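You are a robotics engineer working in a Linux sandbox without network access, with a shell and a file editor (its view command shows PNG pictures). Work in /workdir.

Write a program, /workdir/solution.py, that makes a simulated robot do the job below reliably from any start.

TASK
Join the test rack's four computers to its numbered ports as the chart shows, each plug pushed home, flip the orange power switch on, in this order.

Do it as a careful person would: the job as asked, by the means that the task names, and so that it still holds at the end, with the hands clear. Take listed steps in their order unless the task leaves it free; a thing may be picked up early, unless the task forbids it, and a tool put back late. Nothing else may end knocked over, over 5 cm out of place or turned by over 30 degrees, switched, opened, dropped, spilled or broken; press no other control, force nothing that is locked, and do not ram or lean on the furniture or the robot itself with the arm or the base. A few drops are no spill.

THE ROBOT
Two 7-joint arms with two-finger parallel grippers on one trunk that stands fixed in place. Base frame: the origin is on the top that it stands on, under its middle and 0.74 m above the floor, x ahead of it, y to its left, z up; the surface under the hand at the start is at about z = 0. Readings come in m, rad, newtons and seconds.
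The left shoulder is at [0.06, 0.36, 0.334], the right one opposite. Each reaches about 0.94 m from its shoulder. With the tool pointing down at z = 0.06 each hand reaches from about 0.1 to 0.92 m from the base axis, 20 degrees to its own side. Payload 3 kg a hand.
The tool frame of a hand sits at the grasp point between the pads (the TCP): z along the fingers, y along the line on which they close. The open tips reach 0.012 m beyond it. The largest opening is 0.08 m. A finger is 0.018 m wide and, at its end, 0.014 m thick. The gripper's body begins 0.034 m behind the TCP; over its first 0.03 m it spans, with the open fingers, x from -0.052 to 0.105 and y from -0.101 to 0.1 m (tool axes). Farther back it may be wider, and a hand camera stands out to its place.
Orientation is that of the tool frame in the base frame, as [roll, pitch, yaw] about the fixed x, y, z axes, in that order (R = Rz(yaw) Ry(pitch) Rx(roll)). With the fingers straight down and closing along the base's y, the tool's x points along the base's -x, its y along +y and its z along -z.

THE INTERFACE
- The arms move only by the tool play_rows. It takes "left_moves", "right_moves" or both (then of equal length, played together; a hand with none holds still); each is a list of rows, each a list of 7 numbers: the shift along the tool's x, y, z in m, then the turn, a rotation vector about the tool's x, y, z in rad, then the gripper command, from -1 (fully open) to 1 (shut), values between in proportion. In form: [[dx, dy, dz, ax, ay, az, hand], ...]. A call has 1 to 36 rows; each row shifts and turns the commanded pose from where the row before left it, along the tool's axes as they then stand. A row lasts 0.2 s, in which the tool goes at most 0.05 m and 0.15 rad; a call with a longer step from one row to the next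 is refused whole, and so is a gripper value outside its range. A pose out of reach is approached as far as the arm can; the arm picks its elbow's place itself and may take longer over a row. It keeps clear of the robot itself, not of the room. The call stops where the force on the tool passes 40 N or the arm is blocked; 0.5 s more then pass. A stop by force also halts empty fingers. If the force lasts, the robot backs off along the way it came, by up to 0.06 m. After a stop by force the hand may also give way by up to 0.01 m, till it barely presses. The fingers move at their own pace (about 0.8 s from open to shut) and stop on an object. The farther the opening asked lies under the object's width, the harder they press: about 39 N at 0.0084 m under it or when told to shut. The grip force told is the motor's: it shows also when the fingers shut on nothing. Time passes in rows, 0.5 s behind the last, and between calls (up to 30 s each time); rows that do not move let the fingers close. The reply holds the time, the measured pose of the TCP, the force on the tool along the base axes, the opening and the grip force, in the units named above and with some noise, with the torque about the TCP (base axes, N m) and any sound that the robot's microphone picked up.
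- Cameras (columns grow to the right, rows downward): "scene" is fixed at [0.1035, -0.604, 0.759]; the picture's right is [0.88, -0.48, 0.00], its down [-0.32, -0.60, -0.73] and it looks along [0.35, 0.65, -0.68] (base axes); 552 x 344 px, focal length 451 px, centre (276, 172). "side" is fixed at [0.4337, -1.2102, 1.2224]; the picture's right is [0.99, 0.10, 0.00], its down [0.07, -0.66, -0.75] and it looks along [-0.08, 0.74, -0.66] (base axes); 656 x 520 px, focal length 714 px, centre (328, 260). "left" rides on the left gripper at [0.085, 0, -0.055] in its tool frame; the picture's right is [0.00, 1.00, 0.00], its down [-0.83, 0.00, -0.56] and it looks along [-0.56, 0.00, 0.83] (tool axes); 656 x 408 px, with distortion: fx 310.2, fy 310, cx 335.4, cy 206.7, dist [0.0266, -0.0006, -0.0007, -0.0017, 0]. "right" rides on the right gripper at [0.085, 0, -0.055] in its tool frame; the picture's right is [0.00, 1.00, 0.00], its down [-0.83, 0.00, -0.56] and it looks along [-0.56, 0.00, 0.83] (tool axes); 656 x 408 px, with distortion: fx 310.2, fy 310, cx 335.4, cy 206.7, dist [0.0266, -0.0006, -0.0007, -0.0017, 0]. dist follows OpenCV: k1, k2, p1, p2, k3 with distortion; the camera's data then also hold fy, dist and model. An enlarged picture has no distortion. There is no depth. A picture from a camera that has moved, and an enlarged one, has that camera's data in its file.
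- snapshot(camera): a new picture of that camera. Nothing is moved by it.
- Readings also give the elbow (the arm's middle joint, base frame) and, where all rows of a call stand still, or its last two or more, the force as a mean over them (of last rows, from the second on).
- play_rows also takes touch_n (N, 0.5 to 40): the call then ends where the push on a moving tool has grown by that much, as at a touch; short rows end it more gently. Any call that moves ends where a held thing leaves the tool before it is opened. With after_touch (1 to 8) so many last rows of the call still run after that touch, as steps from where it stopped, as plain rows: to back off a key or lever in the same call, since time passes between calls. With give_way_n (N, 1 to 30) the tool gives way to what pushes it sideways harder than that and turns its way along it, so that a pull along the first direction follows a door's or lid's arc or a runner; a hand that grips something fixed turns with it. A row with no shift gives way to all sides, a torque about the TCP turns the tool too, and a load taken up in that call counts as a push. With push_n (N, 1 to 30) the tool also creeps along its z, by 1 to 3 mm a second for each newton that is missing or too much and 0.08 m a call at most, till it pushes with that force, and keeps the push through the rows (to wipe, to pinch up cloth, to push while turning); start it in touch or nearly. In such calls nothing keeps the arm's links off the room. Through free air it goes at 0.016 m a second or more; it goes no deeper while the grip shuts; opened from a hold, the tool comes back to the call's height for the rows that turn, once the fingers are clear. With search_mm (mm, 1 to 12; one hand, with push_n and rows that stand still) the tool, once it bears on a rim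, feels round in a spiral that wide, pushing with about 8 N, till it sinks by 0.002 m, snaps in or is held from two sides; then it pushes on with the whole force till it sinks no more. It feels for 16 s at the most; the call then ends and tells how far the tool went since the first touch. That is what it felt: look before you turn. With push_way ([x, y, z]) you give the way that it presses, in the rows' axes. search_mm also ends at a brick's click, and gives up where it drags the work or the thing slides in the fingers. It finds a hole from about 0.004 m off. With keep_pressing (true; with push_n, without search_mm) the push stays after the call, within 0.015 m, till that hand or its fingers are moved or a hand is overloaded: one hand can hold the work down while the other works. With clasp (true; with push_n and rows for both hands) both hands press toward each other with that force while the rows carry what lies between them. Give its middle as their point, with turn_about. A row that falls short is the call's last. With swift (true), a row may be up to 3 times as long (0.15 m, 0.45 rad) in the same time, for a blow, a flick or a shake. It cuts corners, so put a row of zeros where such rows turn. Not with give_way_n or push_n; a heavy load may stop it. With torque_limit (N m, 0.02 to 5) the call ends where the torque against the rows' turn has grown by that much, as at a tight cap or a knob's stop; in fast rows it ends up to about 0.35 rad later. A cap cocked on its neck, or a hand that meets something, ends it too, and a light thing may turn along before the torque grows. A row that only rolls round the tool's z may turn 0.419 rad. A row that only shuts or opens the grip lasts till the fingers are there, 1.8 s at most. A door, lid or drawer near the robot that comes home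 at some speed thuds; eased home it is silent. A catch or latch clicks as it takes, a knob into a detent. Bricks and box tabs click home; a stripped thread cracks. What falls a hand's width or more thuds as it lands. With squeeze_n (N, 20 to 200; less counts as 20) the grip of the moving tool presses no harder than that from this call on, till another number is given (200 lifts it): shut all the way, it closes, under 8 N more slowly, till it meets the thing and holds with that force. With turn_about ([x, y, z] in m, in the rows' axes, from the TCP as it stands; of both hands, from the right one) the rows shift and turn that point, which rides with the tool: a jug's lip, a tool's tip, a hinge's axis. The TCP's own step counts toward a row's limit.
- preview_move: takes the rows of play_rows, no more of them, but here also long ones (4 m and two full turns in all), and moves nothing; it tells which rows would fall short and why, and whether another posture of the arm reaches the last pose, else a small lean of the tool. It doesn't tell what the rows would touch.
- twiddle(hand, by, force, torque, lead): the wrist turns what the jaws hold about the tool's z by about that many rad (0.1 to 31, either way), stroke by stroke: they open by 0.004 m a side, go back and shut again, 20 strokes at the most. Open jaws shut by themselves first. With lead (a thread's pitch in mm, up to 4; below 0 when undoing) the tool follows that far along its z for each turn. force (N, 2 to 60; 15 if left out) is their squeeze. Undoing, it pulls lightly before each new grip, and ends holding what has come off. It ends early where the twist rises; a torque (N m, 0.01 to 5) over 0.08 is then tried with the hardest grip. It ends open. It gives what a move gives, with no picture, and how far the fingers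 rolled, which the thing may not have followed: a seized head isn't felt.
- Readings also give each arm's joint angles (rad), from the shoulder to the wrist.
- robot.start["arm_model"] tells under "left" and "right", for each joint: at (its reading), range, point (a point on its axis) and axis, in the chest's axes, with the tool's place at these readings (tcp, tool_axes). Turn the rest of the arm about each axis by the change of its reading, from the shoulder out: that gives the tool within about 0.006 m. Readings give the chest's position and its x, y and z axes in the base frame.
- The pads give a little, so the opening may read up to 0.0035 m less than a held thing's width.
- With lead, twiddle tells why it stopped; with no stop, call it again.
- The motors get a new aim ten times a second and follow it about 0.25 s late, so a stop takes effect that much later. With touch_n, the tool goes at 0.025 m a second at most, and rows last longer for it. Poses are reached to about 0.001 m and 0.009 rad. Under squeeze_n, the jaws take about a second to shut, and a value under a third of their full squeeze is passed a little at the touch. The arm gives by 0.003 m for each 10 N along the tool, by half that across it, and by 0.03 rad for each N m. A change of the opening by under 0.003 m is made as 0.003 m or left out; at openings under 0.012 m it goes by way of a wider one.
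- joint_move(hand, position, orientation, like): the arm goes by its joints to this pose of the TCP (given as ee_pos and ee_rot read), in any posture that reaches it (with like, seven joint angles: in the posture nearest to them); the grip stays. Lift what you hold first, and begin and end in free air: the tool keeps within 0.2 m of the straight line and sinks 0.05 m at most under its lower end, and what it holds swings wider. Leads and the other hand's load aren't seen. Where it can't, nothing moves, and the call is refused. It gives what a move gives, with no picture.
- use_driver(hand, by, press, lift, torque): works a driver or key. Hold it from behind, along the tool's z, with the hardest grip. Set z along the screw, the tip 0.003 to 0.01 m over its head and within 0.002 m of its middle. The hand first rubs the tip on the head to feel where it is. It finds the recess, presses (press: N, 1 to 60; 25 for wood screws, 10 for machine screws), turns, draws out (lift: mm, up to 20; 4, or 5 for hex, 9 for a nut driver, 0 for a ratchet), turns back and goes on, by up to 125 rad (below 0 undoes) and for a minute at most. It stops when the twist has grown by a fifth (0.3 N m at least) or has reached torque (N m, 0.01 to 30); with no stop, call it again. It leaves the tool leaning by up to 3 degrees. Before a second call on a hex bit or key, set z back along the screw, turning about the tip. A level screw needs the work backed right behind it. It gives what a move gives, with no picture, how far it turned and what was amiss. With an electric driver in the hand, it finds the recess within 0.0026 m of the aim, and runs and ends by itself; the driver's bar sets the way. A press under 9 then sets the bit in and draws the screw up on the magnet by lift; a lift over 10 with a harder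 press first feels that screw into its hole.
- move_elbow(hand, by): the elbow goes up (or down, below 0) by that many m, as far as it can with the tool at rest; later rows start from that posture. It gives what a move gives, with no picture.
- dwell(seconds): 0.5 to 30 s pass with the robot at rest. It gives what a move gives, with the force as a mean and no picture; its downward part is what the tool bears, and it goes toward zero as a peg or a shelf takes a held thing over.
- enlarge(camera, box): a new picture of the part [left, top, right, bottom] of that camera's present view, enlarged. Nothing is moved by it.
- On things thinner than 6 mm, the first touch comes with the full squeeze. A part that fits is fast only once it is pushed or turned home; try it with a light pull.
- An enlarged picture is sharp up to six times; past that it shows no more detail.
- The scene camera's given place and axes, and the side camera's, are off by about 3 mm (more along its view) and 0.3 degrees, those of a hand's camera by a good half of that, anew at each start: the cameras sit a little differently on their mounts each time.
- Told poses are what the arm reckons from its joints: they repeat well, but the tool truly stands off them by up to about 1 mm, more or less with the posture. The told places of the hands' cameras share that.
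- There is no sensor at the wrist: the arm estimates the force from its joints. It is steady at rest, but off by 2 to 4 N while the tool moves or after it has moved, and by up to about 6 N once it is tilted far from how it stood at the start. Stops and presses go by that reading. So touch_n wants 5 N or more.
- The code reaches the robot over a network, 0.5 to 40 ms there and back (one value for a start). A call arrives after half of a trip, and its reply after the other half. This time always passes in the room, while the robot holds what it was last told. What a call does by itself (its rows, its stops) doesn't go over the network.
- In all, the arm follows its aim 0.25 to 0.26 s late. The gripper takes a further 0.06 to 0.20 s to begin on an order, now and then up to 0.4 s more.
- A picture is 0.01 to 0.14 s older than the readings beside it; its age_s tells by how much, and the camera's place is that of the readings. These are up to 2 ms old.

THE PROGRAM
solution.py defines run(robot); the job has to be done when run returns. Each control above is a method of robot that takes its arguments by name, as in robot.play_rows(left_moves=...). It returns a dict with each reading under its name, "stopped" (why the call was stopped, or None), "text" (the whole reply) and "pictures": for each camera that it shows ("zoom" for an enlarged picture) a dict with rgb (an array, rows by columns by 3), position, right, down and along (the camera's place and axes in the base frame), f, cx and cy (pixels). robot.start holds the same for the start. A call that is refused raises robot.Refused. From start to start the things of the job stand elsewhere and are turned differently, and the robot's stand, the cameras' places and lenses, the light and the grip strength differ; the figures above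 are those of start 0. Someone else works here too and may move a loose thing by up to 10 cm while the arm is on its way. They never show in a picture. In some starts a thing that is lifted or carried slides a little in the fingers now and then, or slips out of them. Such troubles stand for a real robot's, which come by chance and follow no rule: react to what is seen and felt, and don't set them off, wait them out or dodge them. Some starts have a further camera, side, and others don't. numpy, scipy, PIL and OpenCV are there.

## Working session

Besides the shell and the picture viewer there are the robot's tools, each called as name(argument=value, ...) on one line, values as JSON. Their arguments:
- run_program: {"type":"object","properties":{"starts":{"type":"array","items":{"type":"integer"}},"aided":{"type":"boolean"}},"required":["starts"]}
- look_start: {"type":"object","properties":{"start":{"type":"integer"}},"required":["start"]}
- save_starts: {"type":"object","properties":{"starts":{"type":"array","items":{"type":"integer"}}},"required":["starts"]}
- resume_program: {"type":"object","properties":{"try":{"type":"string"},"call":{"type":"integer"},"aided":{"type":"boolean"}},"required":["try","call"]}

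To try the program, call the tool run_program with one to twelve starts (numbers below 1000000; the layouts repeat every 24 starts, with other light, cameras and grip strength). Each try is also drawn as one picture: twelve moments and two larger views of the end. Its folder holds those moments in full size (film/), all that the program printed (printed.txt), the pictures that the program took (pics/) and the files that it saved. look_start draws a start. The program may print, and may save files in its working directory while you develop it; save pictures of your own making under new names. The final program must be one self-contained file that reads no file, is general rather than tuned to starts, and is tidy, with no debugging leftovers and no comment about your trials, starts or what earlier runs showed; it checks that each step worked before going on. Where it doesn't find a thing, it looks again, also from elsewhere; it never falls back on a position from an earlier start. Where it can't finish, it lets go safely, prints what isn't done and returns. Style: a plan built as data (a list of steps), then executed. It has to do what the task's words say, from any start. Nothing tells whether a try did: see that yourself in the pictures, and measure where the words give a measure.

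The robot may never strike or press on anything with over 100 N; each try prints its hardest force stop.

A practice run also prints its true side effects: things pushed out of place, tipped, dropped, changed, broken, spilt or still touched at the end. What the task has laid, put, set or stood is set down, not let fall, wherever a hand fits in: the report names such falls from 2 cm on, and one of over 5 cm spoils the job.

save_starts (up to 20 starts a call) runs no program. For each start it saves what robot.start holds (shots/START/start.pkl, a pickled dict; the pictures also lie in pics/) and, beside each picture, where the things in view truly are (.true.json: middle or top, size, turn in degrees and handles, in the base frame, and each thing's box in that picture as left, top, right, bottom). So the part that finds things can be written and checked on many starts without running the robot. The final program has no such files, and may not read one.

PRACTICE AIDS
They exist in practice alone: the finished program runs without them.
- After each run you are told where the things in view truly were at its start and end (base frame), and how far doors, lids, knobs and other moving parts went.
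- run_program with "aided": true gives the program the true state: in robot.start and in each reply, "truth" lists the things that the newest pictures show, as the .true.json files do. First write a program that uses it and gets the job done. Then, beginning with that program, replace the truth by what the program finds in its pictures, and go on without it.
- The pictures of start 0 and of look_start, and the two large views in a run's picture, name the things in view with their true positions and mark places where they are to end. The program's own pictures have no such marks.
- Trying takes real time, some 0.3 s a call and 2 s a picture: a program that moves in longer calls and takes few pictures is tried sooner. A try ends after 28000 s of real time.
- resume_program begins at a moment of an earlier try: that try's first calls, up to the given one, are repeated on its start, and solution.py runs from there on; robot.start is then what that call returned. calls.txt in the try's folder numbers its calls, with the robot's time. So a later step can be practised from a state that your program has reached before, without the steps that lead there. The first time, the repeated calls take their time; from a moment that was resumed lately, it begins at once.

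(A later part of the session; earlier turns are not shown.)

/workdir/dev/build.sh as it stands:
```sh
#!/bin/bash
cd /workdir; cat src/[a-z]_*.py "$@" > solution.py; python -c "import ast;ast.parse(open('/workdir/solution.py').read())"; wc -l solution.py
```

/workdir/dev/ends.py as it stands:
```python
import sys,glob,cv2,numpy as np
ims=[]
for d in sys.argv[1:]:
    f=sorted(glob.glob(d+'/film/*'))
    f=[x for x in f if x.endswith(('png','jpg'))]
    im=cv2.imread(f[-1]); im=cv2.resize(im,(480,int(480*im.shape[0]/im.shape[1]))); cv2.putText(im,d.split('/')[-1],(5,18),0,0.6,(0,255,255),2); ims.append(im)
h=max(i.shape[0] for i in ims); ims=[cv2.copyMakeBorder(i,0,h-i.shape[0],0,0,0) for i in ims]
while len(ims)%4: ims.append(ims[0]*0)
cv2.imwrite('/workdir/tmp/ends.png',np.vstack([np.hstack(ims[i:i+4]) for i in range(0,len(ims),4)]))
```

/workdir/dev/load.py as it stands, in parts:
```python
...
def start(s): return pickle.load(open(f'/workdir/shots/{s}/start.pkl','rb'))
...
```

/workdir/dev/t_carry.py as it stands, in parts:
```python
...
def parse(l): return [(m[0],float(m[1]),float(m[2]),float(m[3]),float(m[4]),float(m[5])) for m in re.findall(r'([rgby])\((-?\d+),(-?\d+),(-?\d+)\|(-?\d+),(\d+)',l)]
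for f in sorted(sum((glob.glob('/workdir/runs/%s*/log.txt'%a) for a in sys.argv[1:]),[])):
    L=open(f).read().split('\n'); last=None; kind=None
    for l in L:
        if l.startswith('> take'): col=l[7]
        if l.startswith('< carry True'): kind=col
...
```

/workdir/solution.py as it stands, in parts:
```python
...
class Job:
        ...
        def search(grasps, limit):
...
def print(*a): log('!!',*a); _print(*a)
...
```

```bash
cd /workdir && grep "standing_out\|push_again" runs/056_start228/log.txt | paste -sd' '; python dev/vm.py m 3 runs/056_start228/v00[0-2]*; sed -n '/^def attempt/,$p' src/g_job.py >/dev/null; grep -n "something is in" -B12 runs/054_start229/log.txt | cut -c1-220; grep -n "something is in" -B10 runs/054_start236/log.txt | cut -c1-220
```

```text
< standing_out 0.0000 < standing_out -0.0001 < standing_out -0.0010 < standing_out -0.0007 < standing_out -0.0009 < standing_out -0.0008 < standing_out -0.0006 < standing_out -0.0007
258-> plug_in red 0
259-> plug_in yellow 2
260-  312 r joint 316.5 64.3 270.4 F -2 2 3 w18.2 [0.3, 0.1, 0.7, 2.1, 0.3, 1.2, 0.8] 
261-  314 r play_ 316.5 64.3 270.3 F -2 2 3 w79.8  
262-  PIC v033_look_down b(404,-81,48|0,89) b(270,30,6|78,90) g(404,-151,49|0,88) g(176,9,6|91,90) r(404,281,48|0,90) r(213,113,6|-81,90) y(404,211,48|0,89) y(228,120,6|-89,90)
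263-< loose_plugs [b(270,30|78|0.96) y(225,122|-100|0.88) r(213,116|-83|0.92) g(176,10|91|0.91)]
264-< next_move M(0.14 r(213,116|-83|0.92) -> r(194,114|-90|0.92) stroke)
265-> draw_back S([234. 104.  22.]->[211. 109.  19.] top0) .
266-  318 r play_ 316.5 64.3 270.3 F -2 1 3 w0.0  
267-  320 r joint 213.3 108.6 73.7 F 2 1 0 w0.0 [0.7, 0.5, 0.7, 2.3, -1.2, 0.9, -0.6] 
268-  323 r play_ 233.5 104.1 35.8 F 1 0 0 w0.0  
269-  325 r play_ 232.9 104.1 26.5 F 4 -0 0 w0.0  TOUCH
270:!! plug the yellow lead into its port: something is in the fingers' way
209-  262 l joint 315.2 15.7 270.1 F -0 0 -2 w0.0 [1.0, -0.1, -0.1, 2.3, 0.3, 1.2, 0.7] 
210-  263 l play_ 314.7 15.4 270.1 F 1 0 -1 w80.0  
211-  PIC v027_look_down b(404,-131,48|0,89) b(243,-9,6|47,90) g(169,-90,9|127,87) g(157,-99,6|123,89) r(404,231,48|0,89) r(184,27,6|-90,90) y(404,161,49|0,88) y(252,94,6|-75,90)
212-< loose_plugs [y(253,95|-75|0.95) b(243,-8|47|0.97) r(184,28|-90|0.96) g(169,-90|125|0.93) g(158,-98|119|0.91)]
213-< next_move M(0.34 g(169,-90|125|0.93) -> g(196,-74|114|0.93) stroke)
214-> draw_back S([ 179. -135.   14.]->[ 206. -110.   14.] top0) .
215-  268 l play_ 314.6 15.5 270.1 F 0 0 -1 w0.0  
216-  271 l joint 193.5 -121.2 74.3 F 2 2 -2 w0.0 [1.0, 0.4, 0.3, 2.4, 0.0, 0.3, -1.2] 
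217-  274 l play_ 178.7 -134.5 27.2 F 1 2 -1 w0.0  
218-  275 l play_ 178.8 -135.7 18.8 F 2 2 3 w0.0  TOUCH
219:!! plug the green lead into its computer: something is in the fingers' way
```

View /workdir/tmp/m.png

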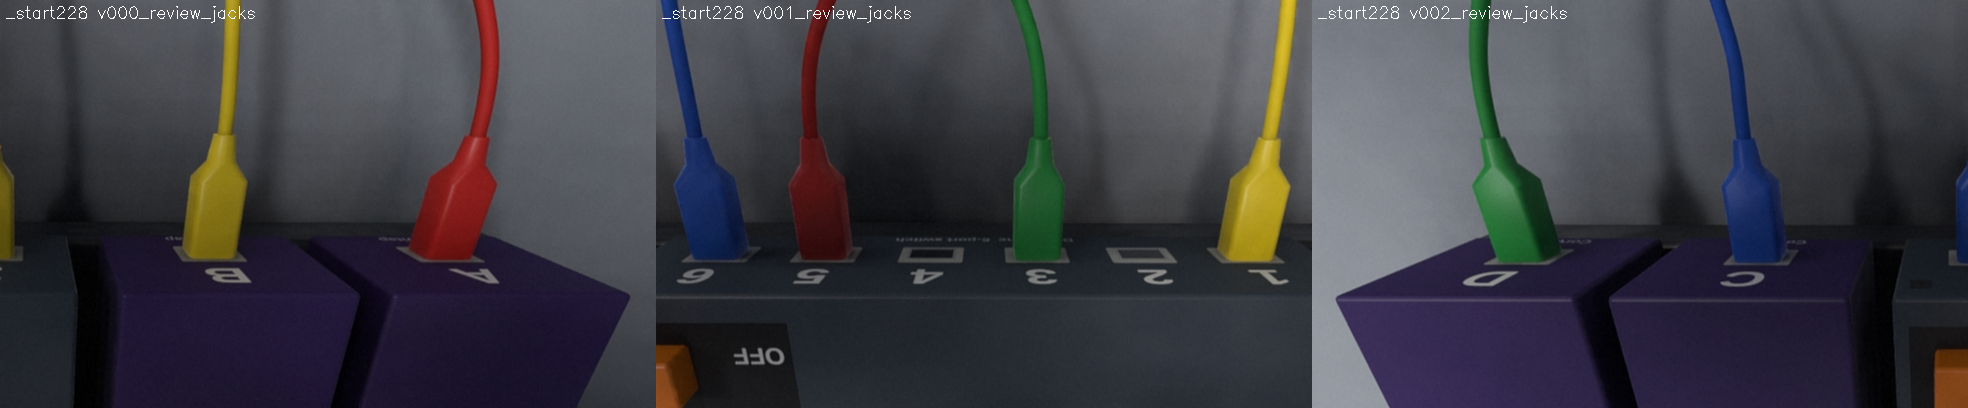

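```bash
cd /workdir && cp -r src tmp/src_v8 && dev/build.sh && awk 'length>120{print FILENAME": "FNR}' solution.py; python - <<'EOF'
import ast,re,collections
s=open('/workdir/solution.py').read(); t=ast.parse(s)
defs=[n.name for n in ast.walk(t) if isinstance(n,(ast.FunctionDef,ast.ClassDef))]
defs+=[x.id for n in t.body if isinstance(n,ast.Assign) for tg in n.targets for x in ast.walk(tg) if isinstance(x,ast.Name)]
defs+=[(a.asname or a.name) for n in t.body if isinstance(n,(ast.Import,ast.ImportFrom)) for a in n.names]
print('once only:',[d for d in set(defs) if len(re.findall(r'\b'+d+r'\b',s))<2])
# unused locals
for f in ast.walk(t):
    if isinstance(f,ast.FunctionDef):
        st={n.id for n in ast.walk(f) if isinstance(n,ast.Name) and isinstance(n.ctx,ast.Store)}|{a.arg for a in f.args.args}
        ld={n.id for n in ast.walk(f) if isinstance(n,ast.Name) and isinstance(n.ctx,ast.Load)}
        if st-ld-{'_','self'}: print(f.name,st-ld-{'_','self'})
print([l for l in s.split('\n') if re.search(r'truth|open\(|pickle|debug|trial|TODO',l)])
print(re.findall(r'\n\n\n\n+',s).__len__(), 'runs of blank lines;', len(re.findall(r'[^\n]\n\n?(?:def|class|@) ?\w',re.sub(r'@\w+\n','',s))),'tight defs')
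EOF
python -m pyflakes solution.py 2>&1 | head -3; grep -n "^#\|  #" solution.py
```

```text
1761 solution.py
once only: ['run']
[]
1 runs of blank lines; 3 tight defs
python3.13: No module named pyflakes
15:# The rack: jacks along its face (left is positive), their height and their frame.
28:# The leads: their colours, how far apart their ends may be, how far a plugged-in one stands out,
29:# and the arc on which a plug swings when it is pushed sideways.
35:# A plug, measured from its middle: nose ahead, boot, taper and cable behind.
48:# The hand, in tool axes.
57:# Ways of working.
435:# Edges of a dark finger pad: tool x, distance out from its gripping face, tool z; in mm.
1188:    # Looking
1248:    # Moving loose plugs
1439:    # Plugging in
1681:    # The switch
```

```bash
cd /workdir && cat > dev/build.sh <<'EOF'
#!/bin/bash
cd /workdir
python - "$@" <<'PY'
import sys,glob,ast
s='\n\n\n'.join(open(f).read().strip('\n') for f in sorted(glob.glob('src/[a-z]_*.py'))+sys.argv[1:])+'\n'
ast.parse(s); open('solution.py','w').write(s)
PY
wc -l solution.py
EOF
dev/build.sh && python - <<'EOF'
import re
s=open('/workdir/solution.py').read()
print(len(re.findall(r'\n\n\n\n+',s)), re.findall(r'[^\n]+\n\n?(?:def|class) \w+',re.sub(r'@\w+\n','',s)))
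EOF
cp solution.py tmp/final_candidate1.py
```

```text
1763 solution.py
0 ['@dataclass(eq=False)\nclass Plug']
```

run_program(starts=[300,301,302,303,304,305,306,307,308,309,310,311], aided=false)

```text
start 300: the program ran to its end; ended at 635 s after 392 calls; force stops 0; side effects: none; picture: runs/057_start300/film.png
truly, at the start (base frame, m): red patch lead middle [0.261, 0.431, 0.003]; red plug middle [0.241, 0.305, 0.006], turned -179.0 degrees; red plug middle [0.285, 0.306, 0.006], turned -179.0 degrees; yellow patch lead middle [0.35, 0.335, 0.003]; yellow plug middle [0.285, 0.224, 0.006], turned 160.0 degrees; yellow plug middle [0.327, 0.209, 0.006], turned 160.0 degrees; green patch lead middle [0.178, 0.061, 0.003]; green plug middle [0.228, 0.179, 0.006], turned -33.0 degrees; green plug middle [0.265, 0.155, 0.006], turned -33.0 degrees; blue patch lead middle [0.392, -0.116, 0.003]; blue plug middle [0.32, -0.01, 0.006], turned 24.0 degrees; blue plug middle [0.36, 0.008, 0.006], turned 24.0 degrees; orange power switch middle [0.436, 0.079, 0.089], slid to 0.0 (shut 0.0, open 0.016); patch chart middle [0.636, 0.205, 0.187], turned -88.0 degrees; air station hood middle [0.325, -0.22, 0.032], turned -90.0 degrees
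truly, at the end (base frame, m): red patch lead middle [0.298, 0.251, 0.032]; red plug middle [0.404, 0.117, 0.048], turned -90.0 degrees; red plug middle [0.404, 0.381, 0.048], turned -90.0 degrees; yellow patch lead middle [0.283, 0.29, 0.025]; yellow plug middle [0.404, 0.245, 0.048], turned -90.0 degrees; yellow plug middle [0.404, 0.311, 0.048], turned -89.0 degrees; green patch lead middle [0.293, 0.065, 0.029]; green plug middle [0.404, 0.181, 0.049], turned -90.0 degrees; green plug middle [0.404, -0.051, 0.048], turned -90.0 degrees; blue patch lead middle [0.282, 0.041, 0.024]; blue plug middle [0.404, 0.085, 0.048], turned -89.0 degrees; blue plug middle [0.404, 0.019, 0.049], turned -90.0 degrees; orange power switch middle [0.452, 0.079, 0.089], slid to 0.016 (shut 0.0, open 0.016); patch chart middle [0.636, 0.205, 0.187], turned -88.0 degrees
truly, parts that move: orange power switch slides from 0 (shut) to 16 (open) mm: 0 at the start, 0 to 16 on the way, 16 at the end

start 301: the program ran to its end; ended at 479 s after 325 calls; force stops 0; side effects: none; picture: runs/057_start301/film.png
truly, at the start (base frame, m): red patch lead middle [0.217, 0.239, 0.003]; red plug middle [0.213, 0.111, 0.006], turned -172.0 degrees; red plug middle [0.257, 0.118, 0.006], turned -172.0 degrees; yellow patch lead middle [0.292, 0.274, 0.003]; yellow plug middle [0.323, 0.15, 0.006], turned -156.0 degrees; yellow plug middle [0.363, 0.167, 0.006], turned -156.0 degrees; green patch lead middle [0.275, -0.095, 0.003]; green plug middle [0.215, 0.018, 0.006], turned 14.0 degrees; green plug middle [0.259, 0.033, 0.007], turned 18.0 degrees; blue patch lead middle [0.295, -0.071, 0.005]; blue plug middle [0.316, 0.06, 0.006], turned -21.0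 degrees; blue plug middle [0.359, 0.035, 0.006], turned -15.0 degrees; orange power switch middle [0.436, -0.021, 0.089], slid to 0.0 (shut 0.0, open 0.016); patch chart middle [0.636, 0.088, 0.187], turned -93.0 degrees
truly, at the end (base frame, m): red patch lead middle [0.298, 0.149, 0.031]; red plug middle [0.405, 0.017, 0.048], turned -90.0 degrees; red plug middle [0.404, 0.281, 0.048], turned -90.0 degrees; yellow patch lead middle [0.281, 0.176, 0.024]; yellow plug middle [0.404, 0.145, 0.048], turned -90.0 degrees; yellow plug middle [0.404, 0.211, 0.048], turned -90.0 degrees; green patch lead middle [0.294, -0.035, 0.026]; green plug middle [0.404, 0.081, 0.049], turned -90.0 degrees; green plug middle [0.404, -0.151, 0.048], turned -90.0 degrees; blue patch lead middle [0.282, -0.055, 0.024]; blue plug middle [0.404, -0.015, 0.048], turned -90.0 degrees; blue plug middle [0.404, -0.081, 0.048], turned -90.0 degrees; orange power switch middle [0.452, -0.021, 0.089], slid to 0.016 (shut 0.0, open 0.016)
truly, parts that move: orange power switch slides from 0 (shut) to 16 (open) mm: 0 at the start, 0 to 16 on the way, 16 at the end

start 302: the program ran to its end; ended at 624 s after 375 calls; force stops 1, the hardest at 40 N; side effects: none; picture: runs/057_start302/film.png
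truly, at the start (base frame, m): red patch lead middle [0.235, 0.212, 0.003]; red plug middle [0.198, 0.09, 0.006], turned 173.0 degrees; red plug middle [0.241, 0.084, 0.006], turned 173.0 degrees; yellow patch lead middle [0.371, 0.265, 0.003]; yellow plug middle [0.347, 0.139, 0.006], turned 179.0 degrees; yellow plug middle [0.391, 0.138, 0.006], turned 179.0 degrees; green patch lead middle [0.171, -0.139, 0.003]; green plug middle [0.183, -0.012, 0.006], turned -15.0 degrees; green plug middle [0.225, -0.024, 0.006], turned -16.0 degrees; blue patch lead middle [0.329, -0.135, 0.003]; blue plug middle [0.31, -0.008, 0.006], turned -1.0 degrees; blue plug middle [0.354, -0.01, 0.006], turned -2.0 degrees; orange power switch middle [0.436, -0.071, 0.089], slid to 0.0 (shut 0.0, open 0.016); patch chart middle [0.627, -0.085, 0.187], turned -97.0 degrees
truly, at the end (base frame, m): red patch lead middle [0.299, 0.099, 0.031]; red plug middle [0.405, -0.033, 0.048], turned -90.0 degrees; red plug middle [0.404, 0.231, 0.048], turned -90.0 degrees; yellow patch lead middle [0.282, 0.127, 0.023]; yellow plug middle [0.405, 0.095, 0.048], turned -90.0 degrees; yellow plug middle [0.404, 0.161, 0.048], turned -90.0 degrees; green patch lead middle [0.293, -0.086, 0.029]; green plug middle [0.404, 0.031, 0.049], turned -90.0 degrees; green plug middle [0.404, -0.201, 0.048], turned -90.0 degrees; blue patch lead middle [0.281, -0.101, 0.024]; blue plug middle [0.404, -0.065, 0.048], turned -89.0 degrees; blue plug middle [0.404, -0.131, 0.048], turned -90.0 degrees; orange power switch middle [0.452, -0.071, 0.089], slid to 0.016 (shut 0.0, open 0.016)
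truly, parts that move: orange power switch slides from 0 (shut) to 16 (open) mm: 0 at the start, 0 to 16 on the way, 16 at the end

start 303: the program ran to its end; ended at 510 s after 307 calls; force stops 0; side effects: none; picture: runs/057_start303/film.png
truly, at the start (base frame, m): red patch lead middle [0.226, 0.166, 0.003]; red plug middle [0.184, 0.041, 0.006], turned 168.0 degrees; red plug middle [0.228, 0.041, 0.006], turned 171.0 degrees; yellow patch lead middle [0.305, 0.279, 0.003]; yellow plug middle [0.331, 0.162, 0.006], turned -154.0 degrees; yellow plug middle [0.375, 0.164, 0.006], turned -151.0 degrees; green patch lead middle [0.219, -0.236, 0.003]; green plug middle [0.24, -0.11, 0.006], turned -19.0 degrees; green plug middle [0.281, -0.124, 0.006], turned -19.0 degrees; blue patch lead middle [0.375, -0.144, 0.003]; blue plug middle [0.323, -0.031, 0.006], turned 23.0 degrees; blue plug middle [0.363, -0.014, 0.006], turned 23.0 degrees; orange power switch middle [0.436, -0.071, 0.089], slid to 0.0 (shut 0.0, open 0.016); patch chart middle [0.601, 0.106, 0.187], turned -88.0 degrees
truly, at the end (base frame, m): red patch lead middle [0.298, 0.099, 0.032]; red plug middle [0.404, -0.033, 0.048], turned -90.0 degrees; red plug middle [0.404, 0.231, 0.048], turned -90.0 degrees; yellow patch lead middle [0.281, 0.13, 0.025]; yellow plug middle [0.404, 0.095, 0.049], turned -90.0 degrees; yellow plug middle [0.404, 0.161, 0.048], turned -90.0 degrees; green patch lead middle [0.293, -0.085, 0.029]; green plug middle [0.404, 0.031, 0.048], turned -90.0 degrees; green plug middle [0.404, -0.201, 0.048], turned -90.0 degrees; blue patch lead middle [0.282, -0.087, 0.024]; blue plug middle [0.404, -0.065, 0.048], turned -90.0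 degrees; blue plug middle [0.404, -0.131, 0.048], turned -90.0 degrees; orange power switch middle [0.452, -0.071, 0.089], slid to 0.016 (shut 0.0, open 0.016)
truly, parts that move: orange power switch slides from 0 (shut) to 16 (open) mm: 0 at the start, 0 to 16 on the way, 16 at the end
plug the green lead into its port: the arm finds no way to that pose

start 304: the program ran to its end; ended at 783 s after 455 calls; force stops 0; side effects: none; picture: runs/057_start304/film.png
truly, at the start (base frame, m): red patch lead middle [0.215, 0.279, 0.003]; red plug middle [0.186, 0.154, 0.006], turned 176.0 degrees; red plug middle [0.23, 0.152, 0.006], turned 176.0 degrees; yellow patch lead middle [0.329, 0.232, 0.003]; yellow plug middle [0.281, 0.113, 0.006], turned 168.0 degrees; yellow plug middle [0.324, 0.104, 0.006], turned 168.0 degrees; green patch lead middle [0.249, -0.15, 0.003]; green plug middle [0.218, -0.026, 0.006], turned 4.0 degrees; green plug middle [0.262, -0.023, 0.006], turned 4.0 degrees; blue patch lead middle [0.323, -0.175, 0.003]; blue plug middle [0.342, -0.08, 0.006], turned 0.0 degrees; blue plug middle [0.386, -0.08, 0.006], turned 0.0 degrees; orange power switch middle [0.436, -0.021, 0.089], slid to 0.0 (shut 0.0, open 0.016); patch chart middle [0.624, 0.059, 0.187], turned -96.0 degrees
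truly, at the end (base frame, m): red patch lead middle [0.298, 0.149, 0.031]; red plug middle [0.404, 0.017, 0.048], turned -90.0 degrees; red plug middle [0.404, 0.281, 0.048], turned -90.0 degrees; yellow patch lead middle [0.281, 0.18, 0.024]; yellow plug middle [0.404, 0.145, 0.048], turned -90.0 degrees; yellow plug middle [0.405, 0.211, 0.048], turned -90.0 degrees; green patch lead middle [0.294, -0.034, 0.025]; green plug middle [0.404, 0.081, 0.048], turned -90.0 degrees; green plug middle [0.404, -0.151, 0.048], turned -91.0 degrees; blue patch lead middle [0.31, -0.011, 0.025]; blue plug middle [0.404, -0.015, 0.048], turned -89.0 degrees; blue plug middle [0.404, -0.081, 0.048], turned -90.0 degrees; orange power switch middle [0.452, -0.021, 0.089], slid to 0.016 (shut 0.0, open 0.016)
truly, parts that move: orange power switch slides from 0 (shut) to 16 (open) mm: 0 at the start, 0 to 16 on the way, 16 at the end
plug the green lead into its port: the arm finds no way to that pose

start 305: the program ran to its end; ended at 555 s after 342 calls; force stops 0; side effects: none; picture: runs/057_start305/film.png
truly, at the start (base frame, m): red patch lead middle [0.123, 0.148, 0.003]; red plug middle [0.181, 0.033, 0.006], turned -143.0 degrees; red plug middle [0.216, 0.059, 0.006], turned -144.0 degrees; yellow patch lead middle [0.273, 0.215, 0.003]; yellow plug middle [0.265, 0.087, 0.006], turned -173.0 degrees; yellow plug middle [0.308, 0.092, 0.006], turned -174.0 degrees; green patch lead middle [0.202, -0.21, 0.003]; green plug middle [0.156, -0.081, 0.006], turned 14.0 degrees; green plug middle [0.192, -0.094, 0.006], turned 18.0 degrees; blue patch lead middle [0.256, -0.181, 0.004]; blue plug middle [0.276, -0.057, 0.006],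 turned -20.0 degrees; blue plug middle [0.318, -0.066, 0.006], turned -21.0 degrees; orange power switch middle [0.386, -0.071, 0.089], slid to 0.0 (shut 0.0, open 0.016); patch chart middle [0.559, -0.089, 0.187], turned -90.0 degrees
truly, at the end (base frame, m): red patch lead middle [0.249, 0.099, 0.031]; red plug middle [0.354, -0.033, 0.048], turned -90.0 degrees; red plug middle [0.354, 0.231, 0.048], turned -90.0 degrees; yellow patch lead middle [0.231, 0.128, 0.024]; yellow plug middle [0.354, 0.095, 0.048], turned -90.0 degrees; yellow plug middle [0.354, 0.161, 0.048], turned -90.0 degrees; green patch lead middle [0.244, -0.085, 0.026]; green plug middle [0.354, 0.031, 0.048], turned -90.0 degrees; green plug middle [0.354, -0.201, 0.048], turned -90.0 degrees; blue patch lead middle [0.232, -0.106, 0.024]; blue plug middle [0.354, -0.065, 0.048], turned -90.0 degrees; blue plug middle [0.354, -0.131, 0.048], turned -90.0 degrees; orange power switch middle [0.402, -0.071, 0.089], slid to 0.016 (shut 0.0, open 0.016)
truly, parts that move: orange power switch slides from 0 (shut) to 16 (open) mm: 0 at the start, 0 to 16 on the way, 16 at the end

start 306: the program ran to its end; ended at 551 s after 361 calls; force stops 0; side effects: none; picture: runs/057_start306/film.png
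truly, at the start (base frame, m): red patch lead middle [0.219, 0.422, 0.004]; red plug middle [0.233, 0.295, 0.006], turned -163.0 degrees; red plug middle [0.276, 0.307, 0.006], turned -164.0 degrees; yellow patch lead middle [0.22, 0.311, 0.003]; yellow plug middle [0.24, 0.184, 0.006], turned -161.0 degrees; yellow plug middle [0.282, 0.199, 0.006], turned -161.0 degrees; green patch lead middle [0.266, -0.039, 0.003]; green plug middle [0.18, 0.056, 0.006], turned 32.0 degrees; green plug middle [0.217, 0.08, 0.006], turned 32.0 degrees; blue patch lead middle [0.371, -0.068, 0.003]; blue plug middle [0.29, 0.031, 0.006], turned 29.0 degrees; blue plug middle [0.328, 0.053, 0.006], turned 29.0 degrees; orange power switch middle [0.436, 0.079, 0.089], slid to 0.0 (shut 0.0, open 0.016); patch chart middle [0.645, 0.145, 0.187], turned -92.0 degrees; air station hood middle [0.325, -0.22, 0.032], turned -90.0 degrees
truly, at the end (base frame, m): red patch lead middle [0.3, 0.252, 0.031]; red plug middle [0.404, 0.117, 0.048], turned -90.0 degrees; red plug middle [0.404, 0.381, 0.048], turned -90.0 degrees; yellow patch lead middle [0.285, 0.268, 0.027]; yellow plug middle [0.404, 0.245, 0.048], turned -90.0 degrees; yellow plug middle [0.404, 0.311, 0.048], turned -90.0 degrees; green patch lead middle [0.293, 0.065, 0.028]; green plug middle [0.404, 0.181, 0.048], turned -90.0 degrees; green plug middle [0.404, -0.051, 0.048], turned -90.0 degrees; blue patch lead middle [0.282, 0.043, 0.024]; blue plug middle [0.404, 0.085, 0.048], turned -89.0 degrees; blue plug middle [0.404, 0.019, 0.048], turned -90.0 degrees; orange power switch middle [0.452, 0.079, 0.089], slid to 0.016 (shut 0.0, open 0.016)
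truly, parts that move: orange power switch slides from 0 (shut) to 16 (open) mm: 0 at the start, 0 to 16 on the way, 16 at the end

start 307: the program ran to its end; ended at 583 s after 351 calls; force stops 0; side effects: none; picture: runs/057_start307/film.png
truly, at the start (base frame, m): red patch lead middle [0.214, 0.251, 0.003]; red plug middle [0.213, 0.123, 0.006], turned -170.0 degrees; red plug middle [0.257, 0.13, 0.006], turned -170.0 degrees; yellow patch lead middle [0.283, 0.17, 0.003]; yellow plug middle [0.312, 0.042, 0.006], turned -143.0 degrees; yellow plug middle [0.347, 0.069, 0.006], turned -143.0 degrees; green patch lead middle [0.28, -0.117, 0.003]; green plug middle [0.207, -0.018, 0.006], turned 36.0 degrees; green plug middle [0.243, 0.008, 0.006], turned 36.0 degrees; blue patch lead middle [0.351, -0.292, 0.026]; blue plug middle [0.338, -0.171, 0.006], turned -3.0 degrees; blue plug middle [0.382, -0.173, 0.006], turned -3.0 degrees; orange power switch middle [0.436, -0.071, 0.089], slid to 0.0 (shut 0.0, open 0.016); patch chart middle [0.635, -0.095, 0.187], turned -87.0 degrees
truly, at the end (base frame, m): red patch lead middle [0.299, 0.1, 0.03]; red plug middle [0.404, -0.033, 0.048], turned -90.0 degrees; red plug middle [0.404, 0.231, 0.048], turned -90.0 degrees; yellow patch lead middle [0.287, 0.157, 0.024]; yellow plug middle [0.405, 0.095, 0.048], turned -90.0 degrees; yellow plug middle [0.404, 0.161, 0.048], turned -90.0 degrees; green patch lead middle [0.295, -0.081, 0.026]; green plug middle [0.404, 0.031, 0.048], turned -90.0 degrees; green plug middle [0.404, -0.201, 0.048], turned -90.0 degrees; blue patch lead middle [0.289, -0.085, 0.033]; blue plug middle [0.404, -0.065, 0.048], turned -90.0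 degrees; blue plug middle [0.404, -0.131, 0.048], turned -90.0 degrees; orange power switch middle [0.452, -0.071, 0.089], slid to 0.016 (shut 0.0, open 0.016)
truly, parts that move: orange power switch slides from 0 (shut) to 16 (open) mm: 0 at the start, 0 to 16 on the way, 16 at the end

start 308: the program ran to its end; ended at 515 s after 319 calls; force stops 0; side effects: none; picture: runs/057_start308/film.png
truly, at the start (base frame, m): red patch lead middle [0.172, 0.155, 0.003]; red plug middle [0.183, 0.027, 0.006], turned -165.0 degrees; red plug middle [0.225, 0.038, 0.006], turned -165.0 degrees; yellow patch lead middle [0.317, 0.245, 0.003]; yellow plug middle [0.317, 0.116, 0.006], turned -170.0 degrees; yellow plug middle [0.361, 0.124, 0.006], turned -170.0 degrees; green patch lead middle [0.306, -0.164, 0.004]; green plug middle [0.22, -0.065, 0.006], turned 38.0 degrees; green plug middle [0.249, -0.056, 0.006], turned 41.0 degrees; blue patch lead middle [0.277, -0.093, 0.003]; blue plug middle [0.321, 0.027, 0.006], turned -29.0 degrees; blue plug middle [0.359, 0.005, 0.006], turned -28.0 degrees; orange power switch middle [0.436, -0.071, 0.089], slid to 0.0 (shut 0.0, open 0.016); patch chart middle [0.633, -0.039, 0.187], turned -88.0 degrees; air station hood middle [0.325, -0.37, 0.032], turned -90.0 degrees
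truly, at the end (base frame, m): red patch lead middle [0.298, 0.099, 0.032]; red plug middle [0.404, -0.033, 0.048], turned -90.0 degrees; red plug middle [0.404, 0.231, 0.048], turned -90.0 degrees; yellow patch lead middle [0.281, 0.131, 0.024]; yellow plug middle [0.404, 0.095, 0.048], turned -90.0 degrees; yellow plug middle [0.404, 0.161, 0.048], turned -90.0 degrees; green patch lead middle [0.295, -0.084, 0.031]; green plug middle [0.404, 0.031, 0.048], turned -90.0 degrees; green plug middle [0.404, -0.201, 0.048], turned -90.0 degrees; blue patch lead middle [0.281, -0.1, 0.025]; blue plug middle [0.404, -0.065, 0.049], turned -89.0 degrees; blue plug middle [0.404, -0.131, 0.048], turned -90.0 degrees; orange power switch middle [0.452, -0.071, 0.089], slid to 0.016 (shut 0.0, open 0.016)
truly, parts that move: orange power switch slides from 0 (shut) to 16 (open) mm: 0 at the start, 0 to 16 on the way, 16 at the end
make room: the blue plug is not held well
make room: the blue plug is not held well

start 309: the program ran to its end; ended at 639 s after 386 calls; force stops 0; side effects: none; picture: runs/057_start309/film.png
truly, at the start (base frame, m): red patch lead middle [0.285, 0.24, 0.003]; red plug middle [0.202, 0.143, 0.006], turned 149.0 degrees; red plug middle [0.239, 0.12, 0.006], turned 149.0 degrees; yellow patch lead middle [0.277, 0.179, 0.006]; yellow plug middle [0.278, 0.048, 0.006], turned -161.0 degrees; yellow plug middle [0.319, 0.062, 0.006], turned -161.0 degrees; green patch lead middle [0.264, -0.192, 0.003]; green plug middle [0.219, -0.072, 0.006], turned 14.0 degrees; green plug middle [0.255, -0.066, 0.006], turned 13.0 degrees; blue patch lead middle [0.31, -0.192, 0.004]; blue plug middle [0.302, -0.063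, 0.006], turned -3.0 degrees; blue plug middle [0.344, -0.07, 0.006], turned -3.0 degrees; orange power switch middle [0.436, -0.071, 0.089], slid to 0.0 (shut 0.0, open 0.016); patch chart middle [0.617, 0.075, 0.187], turned -90.0 degrees; air station hood middle [0.325, -0.37, 0.032], turned -90.0 degrees
truly, at the end (base frame, m): red patch lead middle [0.3, 0.098, 0.026]; red plug middle [0.404, -0.033, 0.048], turned -90.0 degrees; red plug middle [0.404, 0.231, 0.048], turned -90.0 degrees; yellow patch lead middle [0.288, 0.133, 0.022]; yellow plug middle [0.405, 0.095, 0.048], turned -90.0 degrees; yellow plug middle [0.404, 0.161, 0.047], turned -91.0 degrees; green patch lead middle [0.294, -0.087, 0.028]; green plug middle [0.404, 0.031, 0.048], turned -90.0 degrees; green plug middle [0.404, -0.201, 0.048], turned -91.0 degrees; blue patch lead middle [0.301, -0.137, 0.028]; blue plug middle [0.404, -0.065, 0.048], turned -89.0 degrees; blue plug middle [0.404, -0.131, 0.048], turned -90.0 degrees; orange power switch middle [0.452, -0.071, 0.089], slid to 0.016 (shut 0.0, open 0.016)
truly, parts that move: orange power switch slides from 0 (shut) to 16 (open) mm: 0 at the start, 0 to 16 on the way, 16 at the end

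start 310: the program ran to its end; ended at 629 s after 366 calls; force stops 1, the hardest at 40 N; side effects: none; picture: runs/057_start310/film.png
truly, at the start (base frame, m): red patch lead middle [0.206, 0.283, 0.003]; red plug middle [0.185, 0.156, 0.006], turned -179.0 degrees; red plug middle [0.229, 0.157, 0.006], turned -179.0 degrees; yellow patch lead middle [0.387, 0.287, 0.003]; yellow plug middle [0.334, 0.174, 0.006], turned 157.0 degrees; yellow plug middle [0.374, 0.157, 0.006], turned 157.0 degrees; green patch lead middle [0.294, -0.05, 0.003]; green plug middle [0.231, 0.061, 0.006], turned 21.0 degrees; green plug middle [0.269, 0.075, 0.006], turned 15.0 degrees; blue patch lead middle [0.352, -0.068, 0.004]; blue plug middle [0.337, 0.059, 0.006], turned -2.0 degrees; blue plug middle [0.381, 0.057, 0.006], turned -3.0 degrees; orange power switch middle [0.436, -0.021, 0.089], slid to 0.0 (shut 0.0, open 0.016); patch chart middle [0.635, 0.131, 0.187], turned -92.0 degrees
truly, at the end (base frame, m): red patch lead middle [0.299, 0.149, 0.031]; red plug middle [0.404, 0.017, 0.048], turned -90.0 degrees; red plug middle [0.404, 0.281, 0.048], turned -90.0 degrees; yellow patch lead middle [0.282, 0.168, 0.024]; yellow plug middle [0.404, 0.145, 0.048], turned -90.0 degrees; yellow plug middle [0.404, 0.211, 0.048], turned -89.0 degrees; green patch lead middle [0.295, -0.033, 0.029]; green plug middle [0.404, 0.081, 0.048], turned -89.0 degrees; green plug middle [0.404, -0.151, 0.048], turned -91.0 degrees; blue patch lead middle [0.282, -0.056, 0.023]; blue plug middle [0.404, -0.015, 0.048], turned -90.0 degrees; blue plug middle [0.404, -0.081, 0.048], turned -90.0 degrees; orange power switch middle [0.452, -0.021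, 0.089], slid to 0.016 (shut 0.0, open 0.016)
truly, parts that move: orange power switch slides from 0 (shut) to 16 (open) mm: 0 at the start, 0 to 16 on the way, 16 at the end
plug the yellow lead into its computer: the yellow plug is not held well

start 311: the program ran to its end; ended at 398 s after 262 calls; force stops 0; side effects: none; picture: runs/057_start311/film.png
truly, at the start (base frame, m): red patch lead middle [0.217, 0.306, 0.003]; red plug middle [0.247, 0.181, 0.006], turned -157.0 degrees; red plug middle [0.287, 0.198, 0.006], turned -157.0 degrees; yellow patch lead middle [0.336, 0.213, 0.003]; yellow plug middle [0.261, 0.108, 0.006], turned 159.0 degrees; yellow plug middle [0.302, 0.092, 0.006], turned 159.0 degrees; green patch lead middle [0.175, -0.093, 0.003]; green plug middle [0.23, 0.023, 0.006], turned -35.0 degrees; green plug middle [0.266, -0.003, 0.006], turned -35.0 degrees; blue patch lead middle [0.377, -0.161, 0.003]; blue plug middle [0.326, -0.043, 0.006], turned 16.0 degrees; blue plug middle [0.369, -0.033, 0.006], turned 14.0 degrees; orange power switch middle [0.436, -0.021, 0.089], slid to 0.0 (shut 0.0, open 0.016); patch chart middle [0.612, 0.045, 0.187], turned -91.0 degrees; air station hood middle [0.325, -0.32, 0.032], turned -90.0 degrees; air station base middle [0.325, -0.32, 0.024], turned -90.0 degrees
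truly, at the end (base frame, m): red patch lead middle [0.298, 0.149, 0.031]; red plug middle [0.405, 0.017, 0.048], turned -90.0 degrees; red plug middle [0.404, 0.281, 0.048], turned -90.0 degrees; yellow patch lead middle [0.282, 0.188, 0.024]; yellow plug middle [0.404, 0.145, 0.048], turned -90.0 degrees; yellow plug middle [0.404, 0.211, 0.048], turned -90.0 degrees; green patch lead middle [0.294, -0.035, 0.025]; green plug middle [0.404, 0.081, 0.049], turned -90.0 degrees; green plug middle [0.404, -0.151, 0.048], turned -90.0 degrees; blue patch lead middle [0.281, -0.05, 0.025]; blue plug middle [0.404, -0.015, 0.048], turned -90.0 degrees; blue plug middle [0.404, -0.081, 0.048], turned -90.0 degrees; orange power switch middle [0.452, -0.021, 0.089], slid to 0.016 (shut 0.0, open 0.016)
truly, parts that move: orange power switch slides from 0 (shut) to 16 (open) mm: 0 at the start, 0 to 16 on the way, 16 at the end
```

```bash
cd /workdir; python dev/ends.py runs/057_*; ls runs/057_start302 | head; ls runs/057_start302/pics | wc -l; ls runs/057_start302/pics | head -8; grep -v "play_rows$\|joint_move$\|snapshot$\|enlarge$" runs/057_start302/calls.txt runs/057_start310/calls.txt | head; python - <<'EOF'
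for s in (302,310):
    L=[l.split() for l in open(f'/workdir/runs/057_start{s}/calls.txt') if l[0].isdigit()]
    print(s,[(b[0],b[1],round(float(b[1])-float(a[1]),1),b[3]) for a,b in zip(L,L[1:]) if float(b[1])-float(a[1])>5.5])
EOF
```

```text
calls.txt
film
film.png
pics
printed.txt
solution.py
126
000_left.json
000_left.png
000_right.json
000_right.png
000_scene.json
000_scene.png
000_side.json
000_side.png
302 [('46', '59.8', 5.8, 'joint_move'), ('78', '115.1', 5.9, 'joint_move'), ('199', '327.9', 5.6, 'play_rows'), ('201', '346.4', 17.3, 'play_rows'), ('243', '410.5', 5.6, 'joint_move'), ('260', '437.7', 6.5, 'play_rows'), ('261', '443.5', 5.8, 'play_rows'), ('263', '465.1', 17.9, 'play_rows')]
310 [('147', '247.6', 5.9, 'play_rows'), ('149', '268.1', 16.8, 'play_rows'), ('210', '368.4', 6.0, 'joint_move'), ('222', '388.1', 6.0, 'joint_move'), ('299', '512.1', 5.9, 'play_rows'), ('301', '532.6', 16.7, 'play_rows'), ('323', '567.9', 6.4, 'play_rows'), ('343', '599.4', 6.5, 'play_rows')]
```

View /workdir/tmp/ends.png

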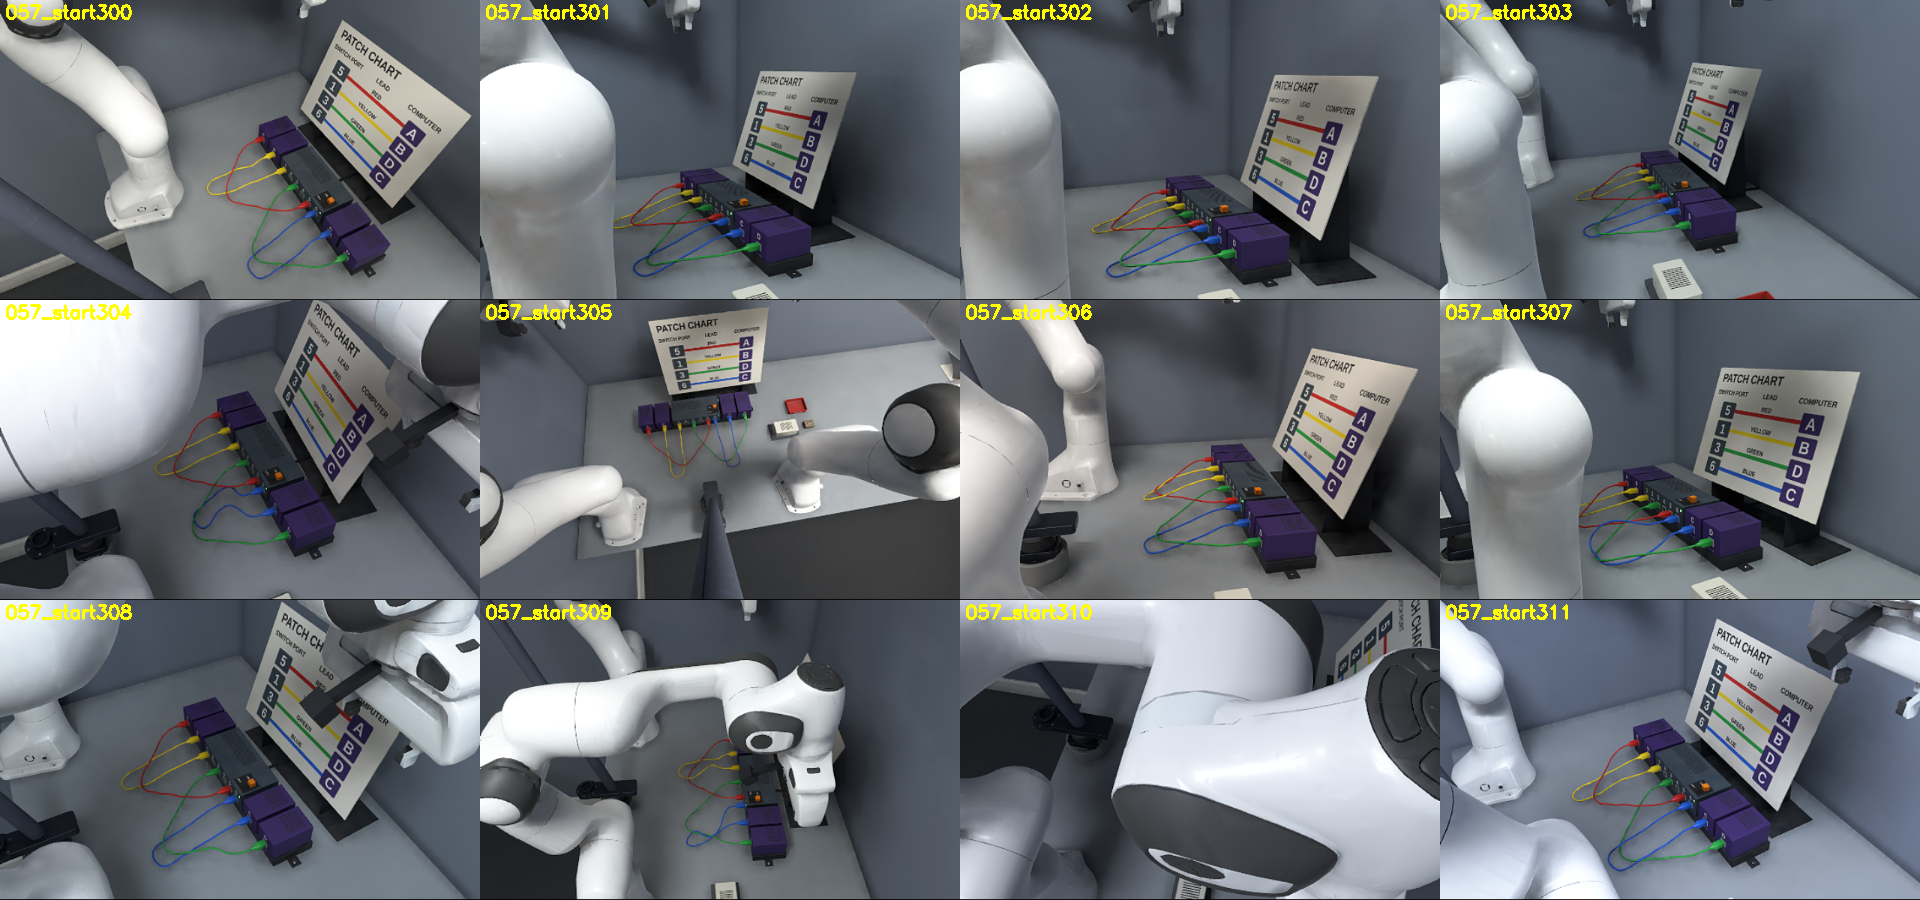

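```bash
cd /workdir && sed -n 193,204p runs/057_start302/calls.txt; sed -n 256,266p runs/057_start302/calls.txt; sed -n 143,151p runs/057_start310/calls.txt; sed -n 295,303p runs/057_start310/calls.txt; cat > solution.py <<'EOF'
def run(robot):
    print("\n".join(l for l in robot.start["text"].split("\n") if not l.startswith(("left", "chest"))))
EOF
```

```text
193 316.0 s play_rows
194 316.0 s enlarge
195 316.9 s play_rows
196 317.8 s play_rows
197 319.4 s play_rows
198 322.3 s play_rows
199 327.9 s play_rows
200 329.1 s play_rows
201 346.4 s play_rows
202 347.7 s play_rows
203 348.8 s play_rows
204 349.7 s play_rows
256 427.6 s enlarge
257 428.6 s play_rows
258 429.5 s play_rows
259 431.2 s play_rows
260 437.7 s play_rows
261 443.5 s play_rows
262 447.2 s play_rows
263 465.1 s play_rows
264 466.9 s play_rows
265 468.0 s play_rows
266 468.9 s play_rows
143 236.2 s play_rows
144 237.2 s play_rows
145 238.9 s play_rows
146 241.7 s play_rows
147 247.6 s play_rows
148 251.3 s play_rows
149 268.1 s play_rows
150 269.4 s play_rows
151 270.5 s play_rows
295 498.6 s play_rows
296 499.6 s play_rows
297 501.3 s play_rows
298 506.2 s play_rows
299 512.1 s play_rows
300 515.9 s play_rows
301 532.6 s play_rows
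302 534.0 s play_rows
303 535.1 s play_rows
```

resume_program(try="057_start302", call=200, aided=true)

```text
start 302: the program ran to its end; ended at 329 s after 0 calls; force stops 1, the hardest at 40 N; side effects: pb blue lead b is still touched; picture: runs/058_start302/film.png
truly, at the start (base frame, m): red patch lead middle [0.235, 0.212, 0.003]; red plug middle [0.198, 0.09, 0.006], turned 173.0 degrees; red plug middle [0.241, 0.084, 0.006], turned 173.0 degrees; yellow patch lead middle [0.371, 0.265, 0.003]; yellow plug middle [0.347, 0.139, 0.006], turned 179.0 degrees; yellow plug middle [0.391, 0.138, 0.006], turned 179.0 degrees; green patch lead middle [0.171, -0.139, 0.003]; green plug middle [0.183, -0.012, 0.006], turned -15.0 degrees; green plug middle [0.225, -0.024, 0.006], turned -16.0 degrees; blue patch lead middle [0.329, -0.135, 0.003]; blue plug middle [0.31, -0.008, 0.006], turned -1.0 degrees; blue plug middle [0.354, -0.01, 0.006], turned -2.0 degrees; orange power switch middle [0.436, -0.071, 0.089], slid to 0.0 (shut 0.0, open 0.016); patch chart middle [0.627, -0.085, 0.187], turned -97.0 degrees
truly, at the end (base frame, m): red patch lead middle [0.23, 0.209, 0.003]; red plug middle [0.147, 0.129, 0.006], turned 152.0 degrees; red plug middle [0.163, 0.09, 0.006], turned 147.0 degrees; yellow patch lead middle [0.335, 0.247, 0.013]; yellow plug middle [0.251, 0.147, 0.006], turned 148.0 degrees; yellow plug middle [0.404, 0.161, 0.048], turned -90.0 degrees; green patch lead middle [0.163, -0.138, 0.003]; green plug middle [0.16, -0.008, 0.006], turned -8.0 degrees; green plug middle [0.202, -0.019, 0.006], turned -6.0 degrees; blue patch lead middle [0.259, -0.167, 0.014]; blue plug middle [0.255, -0.031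, 0.006], turned -20.0 degrees; blue plug middle [0.404, -0.131, 0.049], turned -89.0 degrees; orange power switch middle [0.436, -0.071, 0.089], slid to 0.0 (shut 0.0, open 0.016); patch chart middle [0.627, -0.085, 0.187], turned -97.0 degrees; air station hood middle [0.325, -0.37, 0.032], turned -90.0 degrees; air station base middle [0.325, -0.37, 0.024], turned -90.0 degrees
truly, parts that move: orange power switch slides from 0 (shut) to 16 (open) mm: 0 at the start, 0 to 0 on the way, 0 at the end
time: 329.1
right_ee_pos: [0.403, -0.1313, 0.06]
right_ee_rot: [-3.135, -0.061, -3.126]
right_contact_force: [-1.4, 0.1, 0.9]
right_torque: [-0.14, -0.18, 0.07]
right_width: 0.0132
right_grasp_force: 37.9
right_joint angles: [0.7, 0.244, -0.093, 2.634, 0.159, 0.323, 0.44]
right_elbow: [0.1839, -0.2649, 0.6211]
right joints allow a turn about the tool's z of: [2.269, -5.061]
heard: snap
stops so far: 1, the hardest at 40 N
stopped in row 4 (right hand): the force on the tool passed its limit at 40 N (the readings are from after the stop); the commanded pose is now the measured one
```

resume_program(try="057_start310", call=148, aided=true)

```text
start 310: the program ran to its end; ended at 251 s after 0 calls; force stops 0; side effects: pb yellow lead b is still touched; picture: runs/059_start310/film.png
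truly, at the start (base frame, m): red patch lead middle [0.206, 0.283, 0.003]; red plug middle [0.185, 0.156, 0.006], turned -179.0 degrees; red plug middle [0.229, 0.157, 0.006], turned -179.0 degrees; yellow patch lead middle [0.387, 0.287, 0.003]; yellow plug middle [0.334, 0.174, 0.006], turned 157.0 degrees; yellow plug middle [0.374, 0.157, 0.006], turned 157.0 degrees; green patch lead middle [0.294, -0.05, 0.003]; green plug middle [0.231, 0.061, 0.006], turned 21.0 degrees; green plug middle [0.269, 0.075, 0.006], turned 15.0 degrees; blue patch lead middle [0.352, -0.068, 0.004]; blue plug middle [0.337, 0.059, 0.006], turned -2.0 degrees; blue plug middle [0.381, 0.057, 0.006], turned -3.0 degrees; orange power switch middle [0.436, -0.021, 0.089], slid to 0.0 (shut 0.0, open 0.016); patch chart middle [0.635, 0.131, 0.187], turned -92.0 degrees
truly, at the end (base frame, m): red patch lead middle [0.241, 0.303, 0.014]; red plug middle [0.186, 0.157, 0.006], turned -179.0 degrees; red plug middle [0.405, 0.281, 0.048], turned -90.0 degrees; yellow patch lead middle [0.277, 0.277, 0.014]; yellow plug middle [0.218, 0.158, 0.006], turned 166.0 degrees; yellow plug middle [0.405, 0.211, 0.048], turned -89.0 degrees; green patch lead middle [0.266, -0.06, 0.003]; green plug middle [0.165, 0.016, 0.006], turned 45.0 degrees; green plug middle [0.198, 0.052, 0.006], turned 39.0 degrees; blue patch lead middle [0.319, -0.061, 0.004]; blue plug middle [0.24, 0.043, 0.006], turned 35.0 degrees; blue plug middle [0.287, 0.061, 0.006], turned 22.0 degrees; orange power switch middle [0.436, -0.021, 0.089], slid to 0.0 (shut 0.0, open 0.016); patch chart middle [0.635, 0.131, 0.187], turned -92.0 degrees
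truly, parts that move: orange power switch slides from 0 (shut) to 16 (open) mm: 0 at the start, 0 to 0 on the way, 0 at the end
time: 251.3
right_ee_pos: [0.4009, 0.2117, 0.0593]
right_ee_rot: [3.124, -0.166, 0.023]
right_contact_force: [-23.7, -7.7, 3.5]
right_torque: [-0.16, 0.23, -0.26]
right_width: 0.0133
right_grasp_force: 27.0
right_joint angles: [1.042, 0.714, 0.009, 1.785, -0.286, 0.588, -1.88]
right_elbow: [0.195, -0.1269, 0.5192]
right joints allow a turn about the tool's z of: [4.538, -2.094]
heard: snap
```

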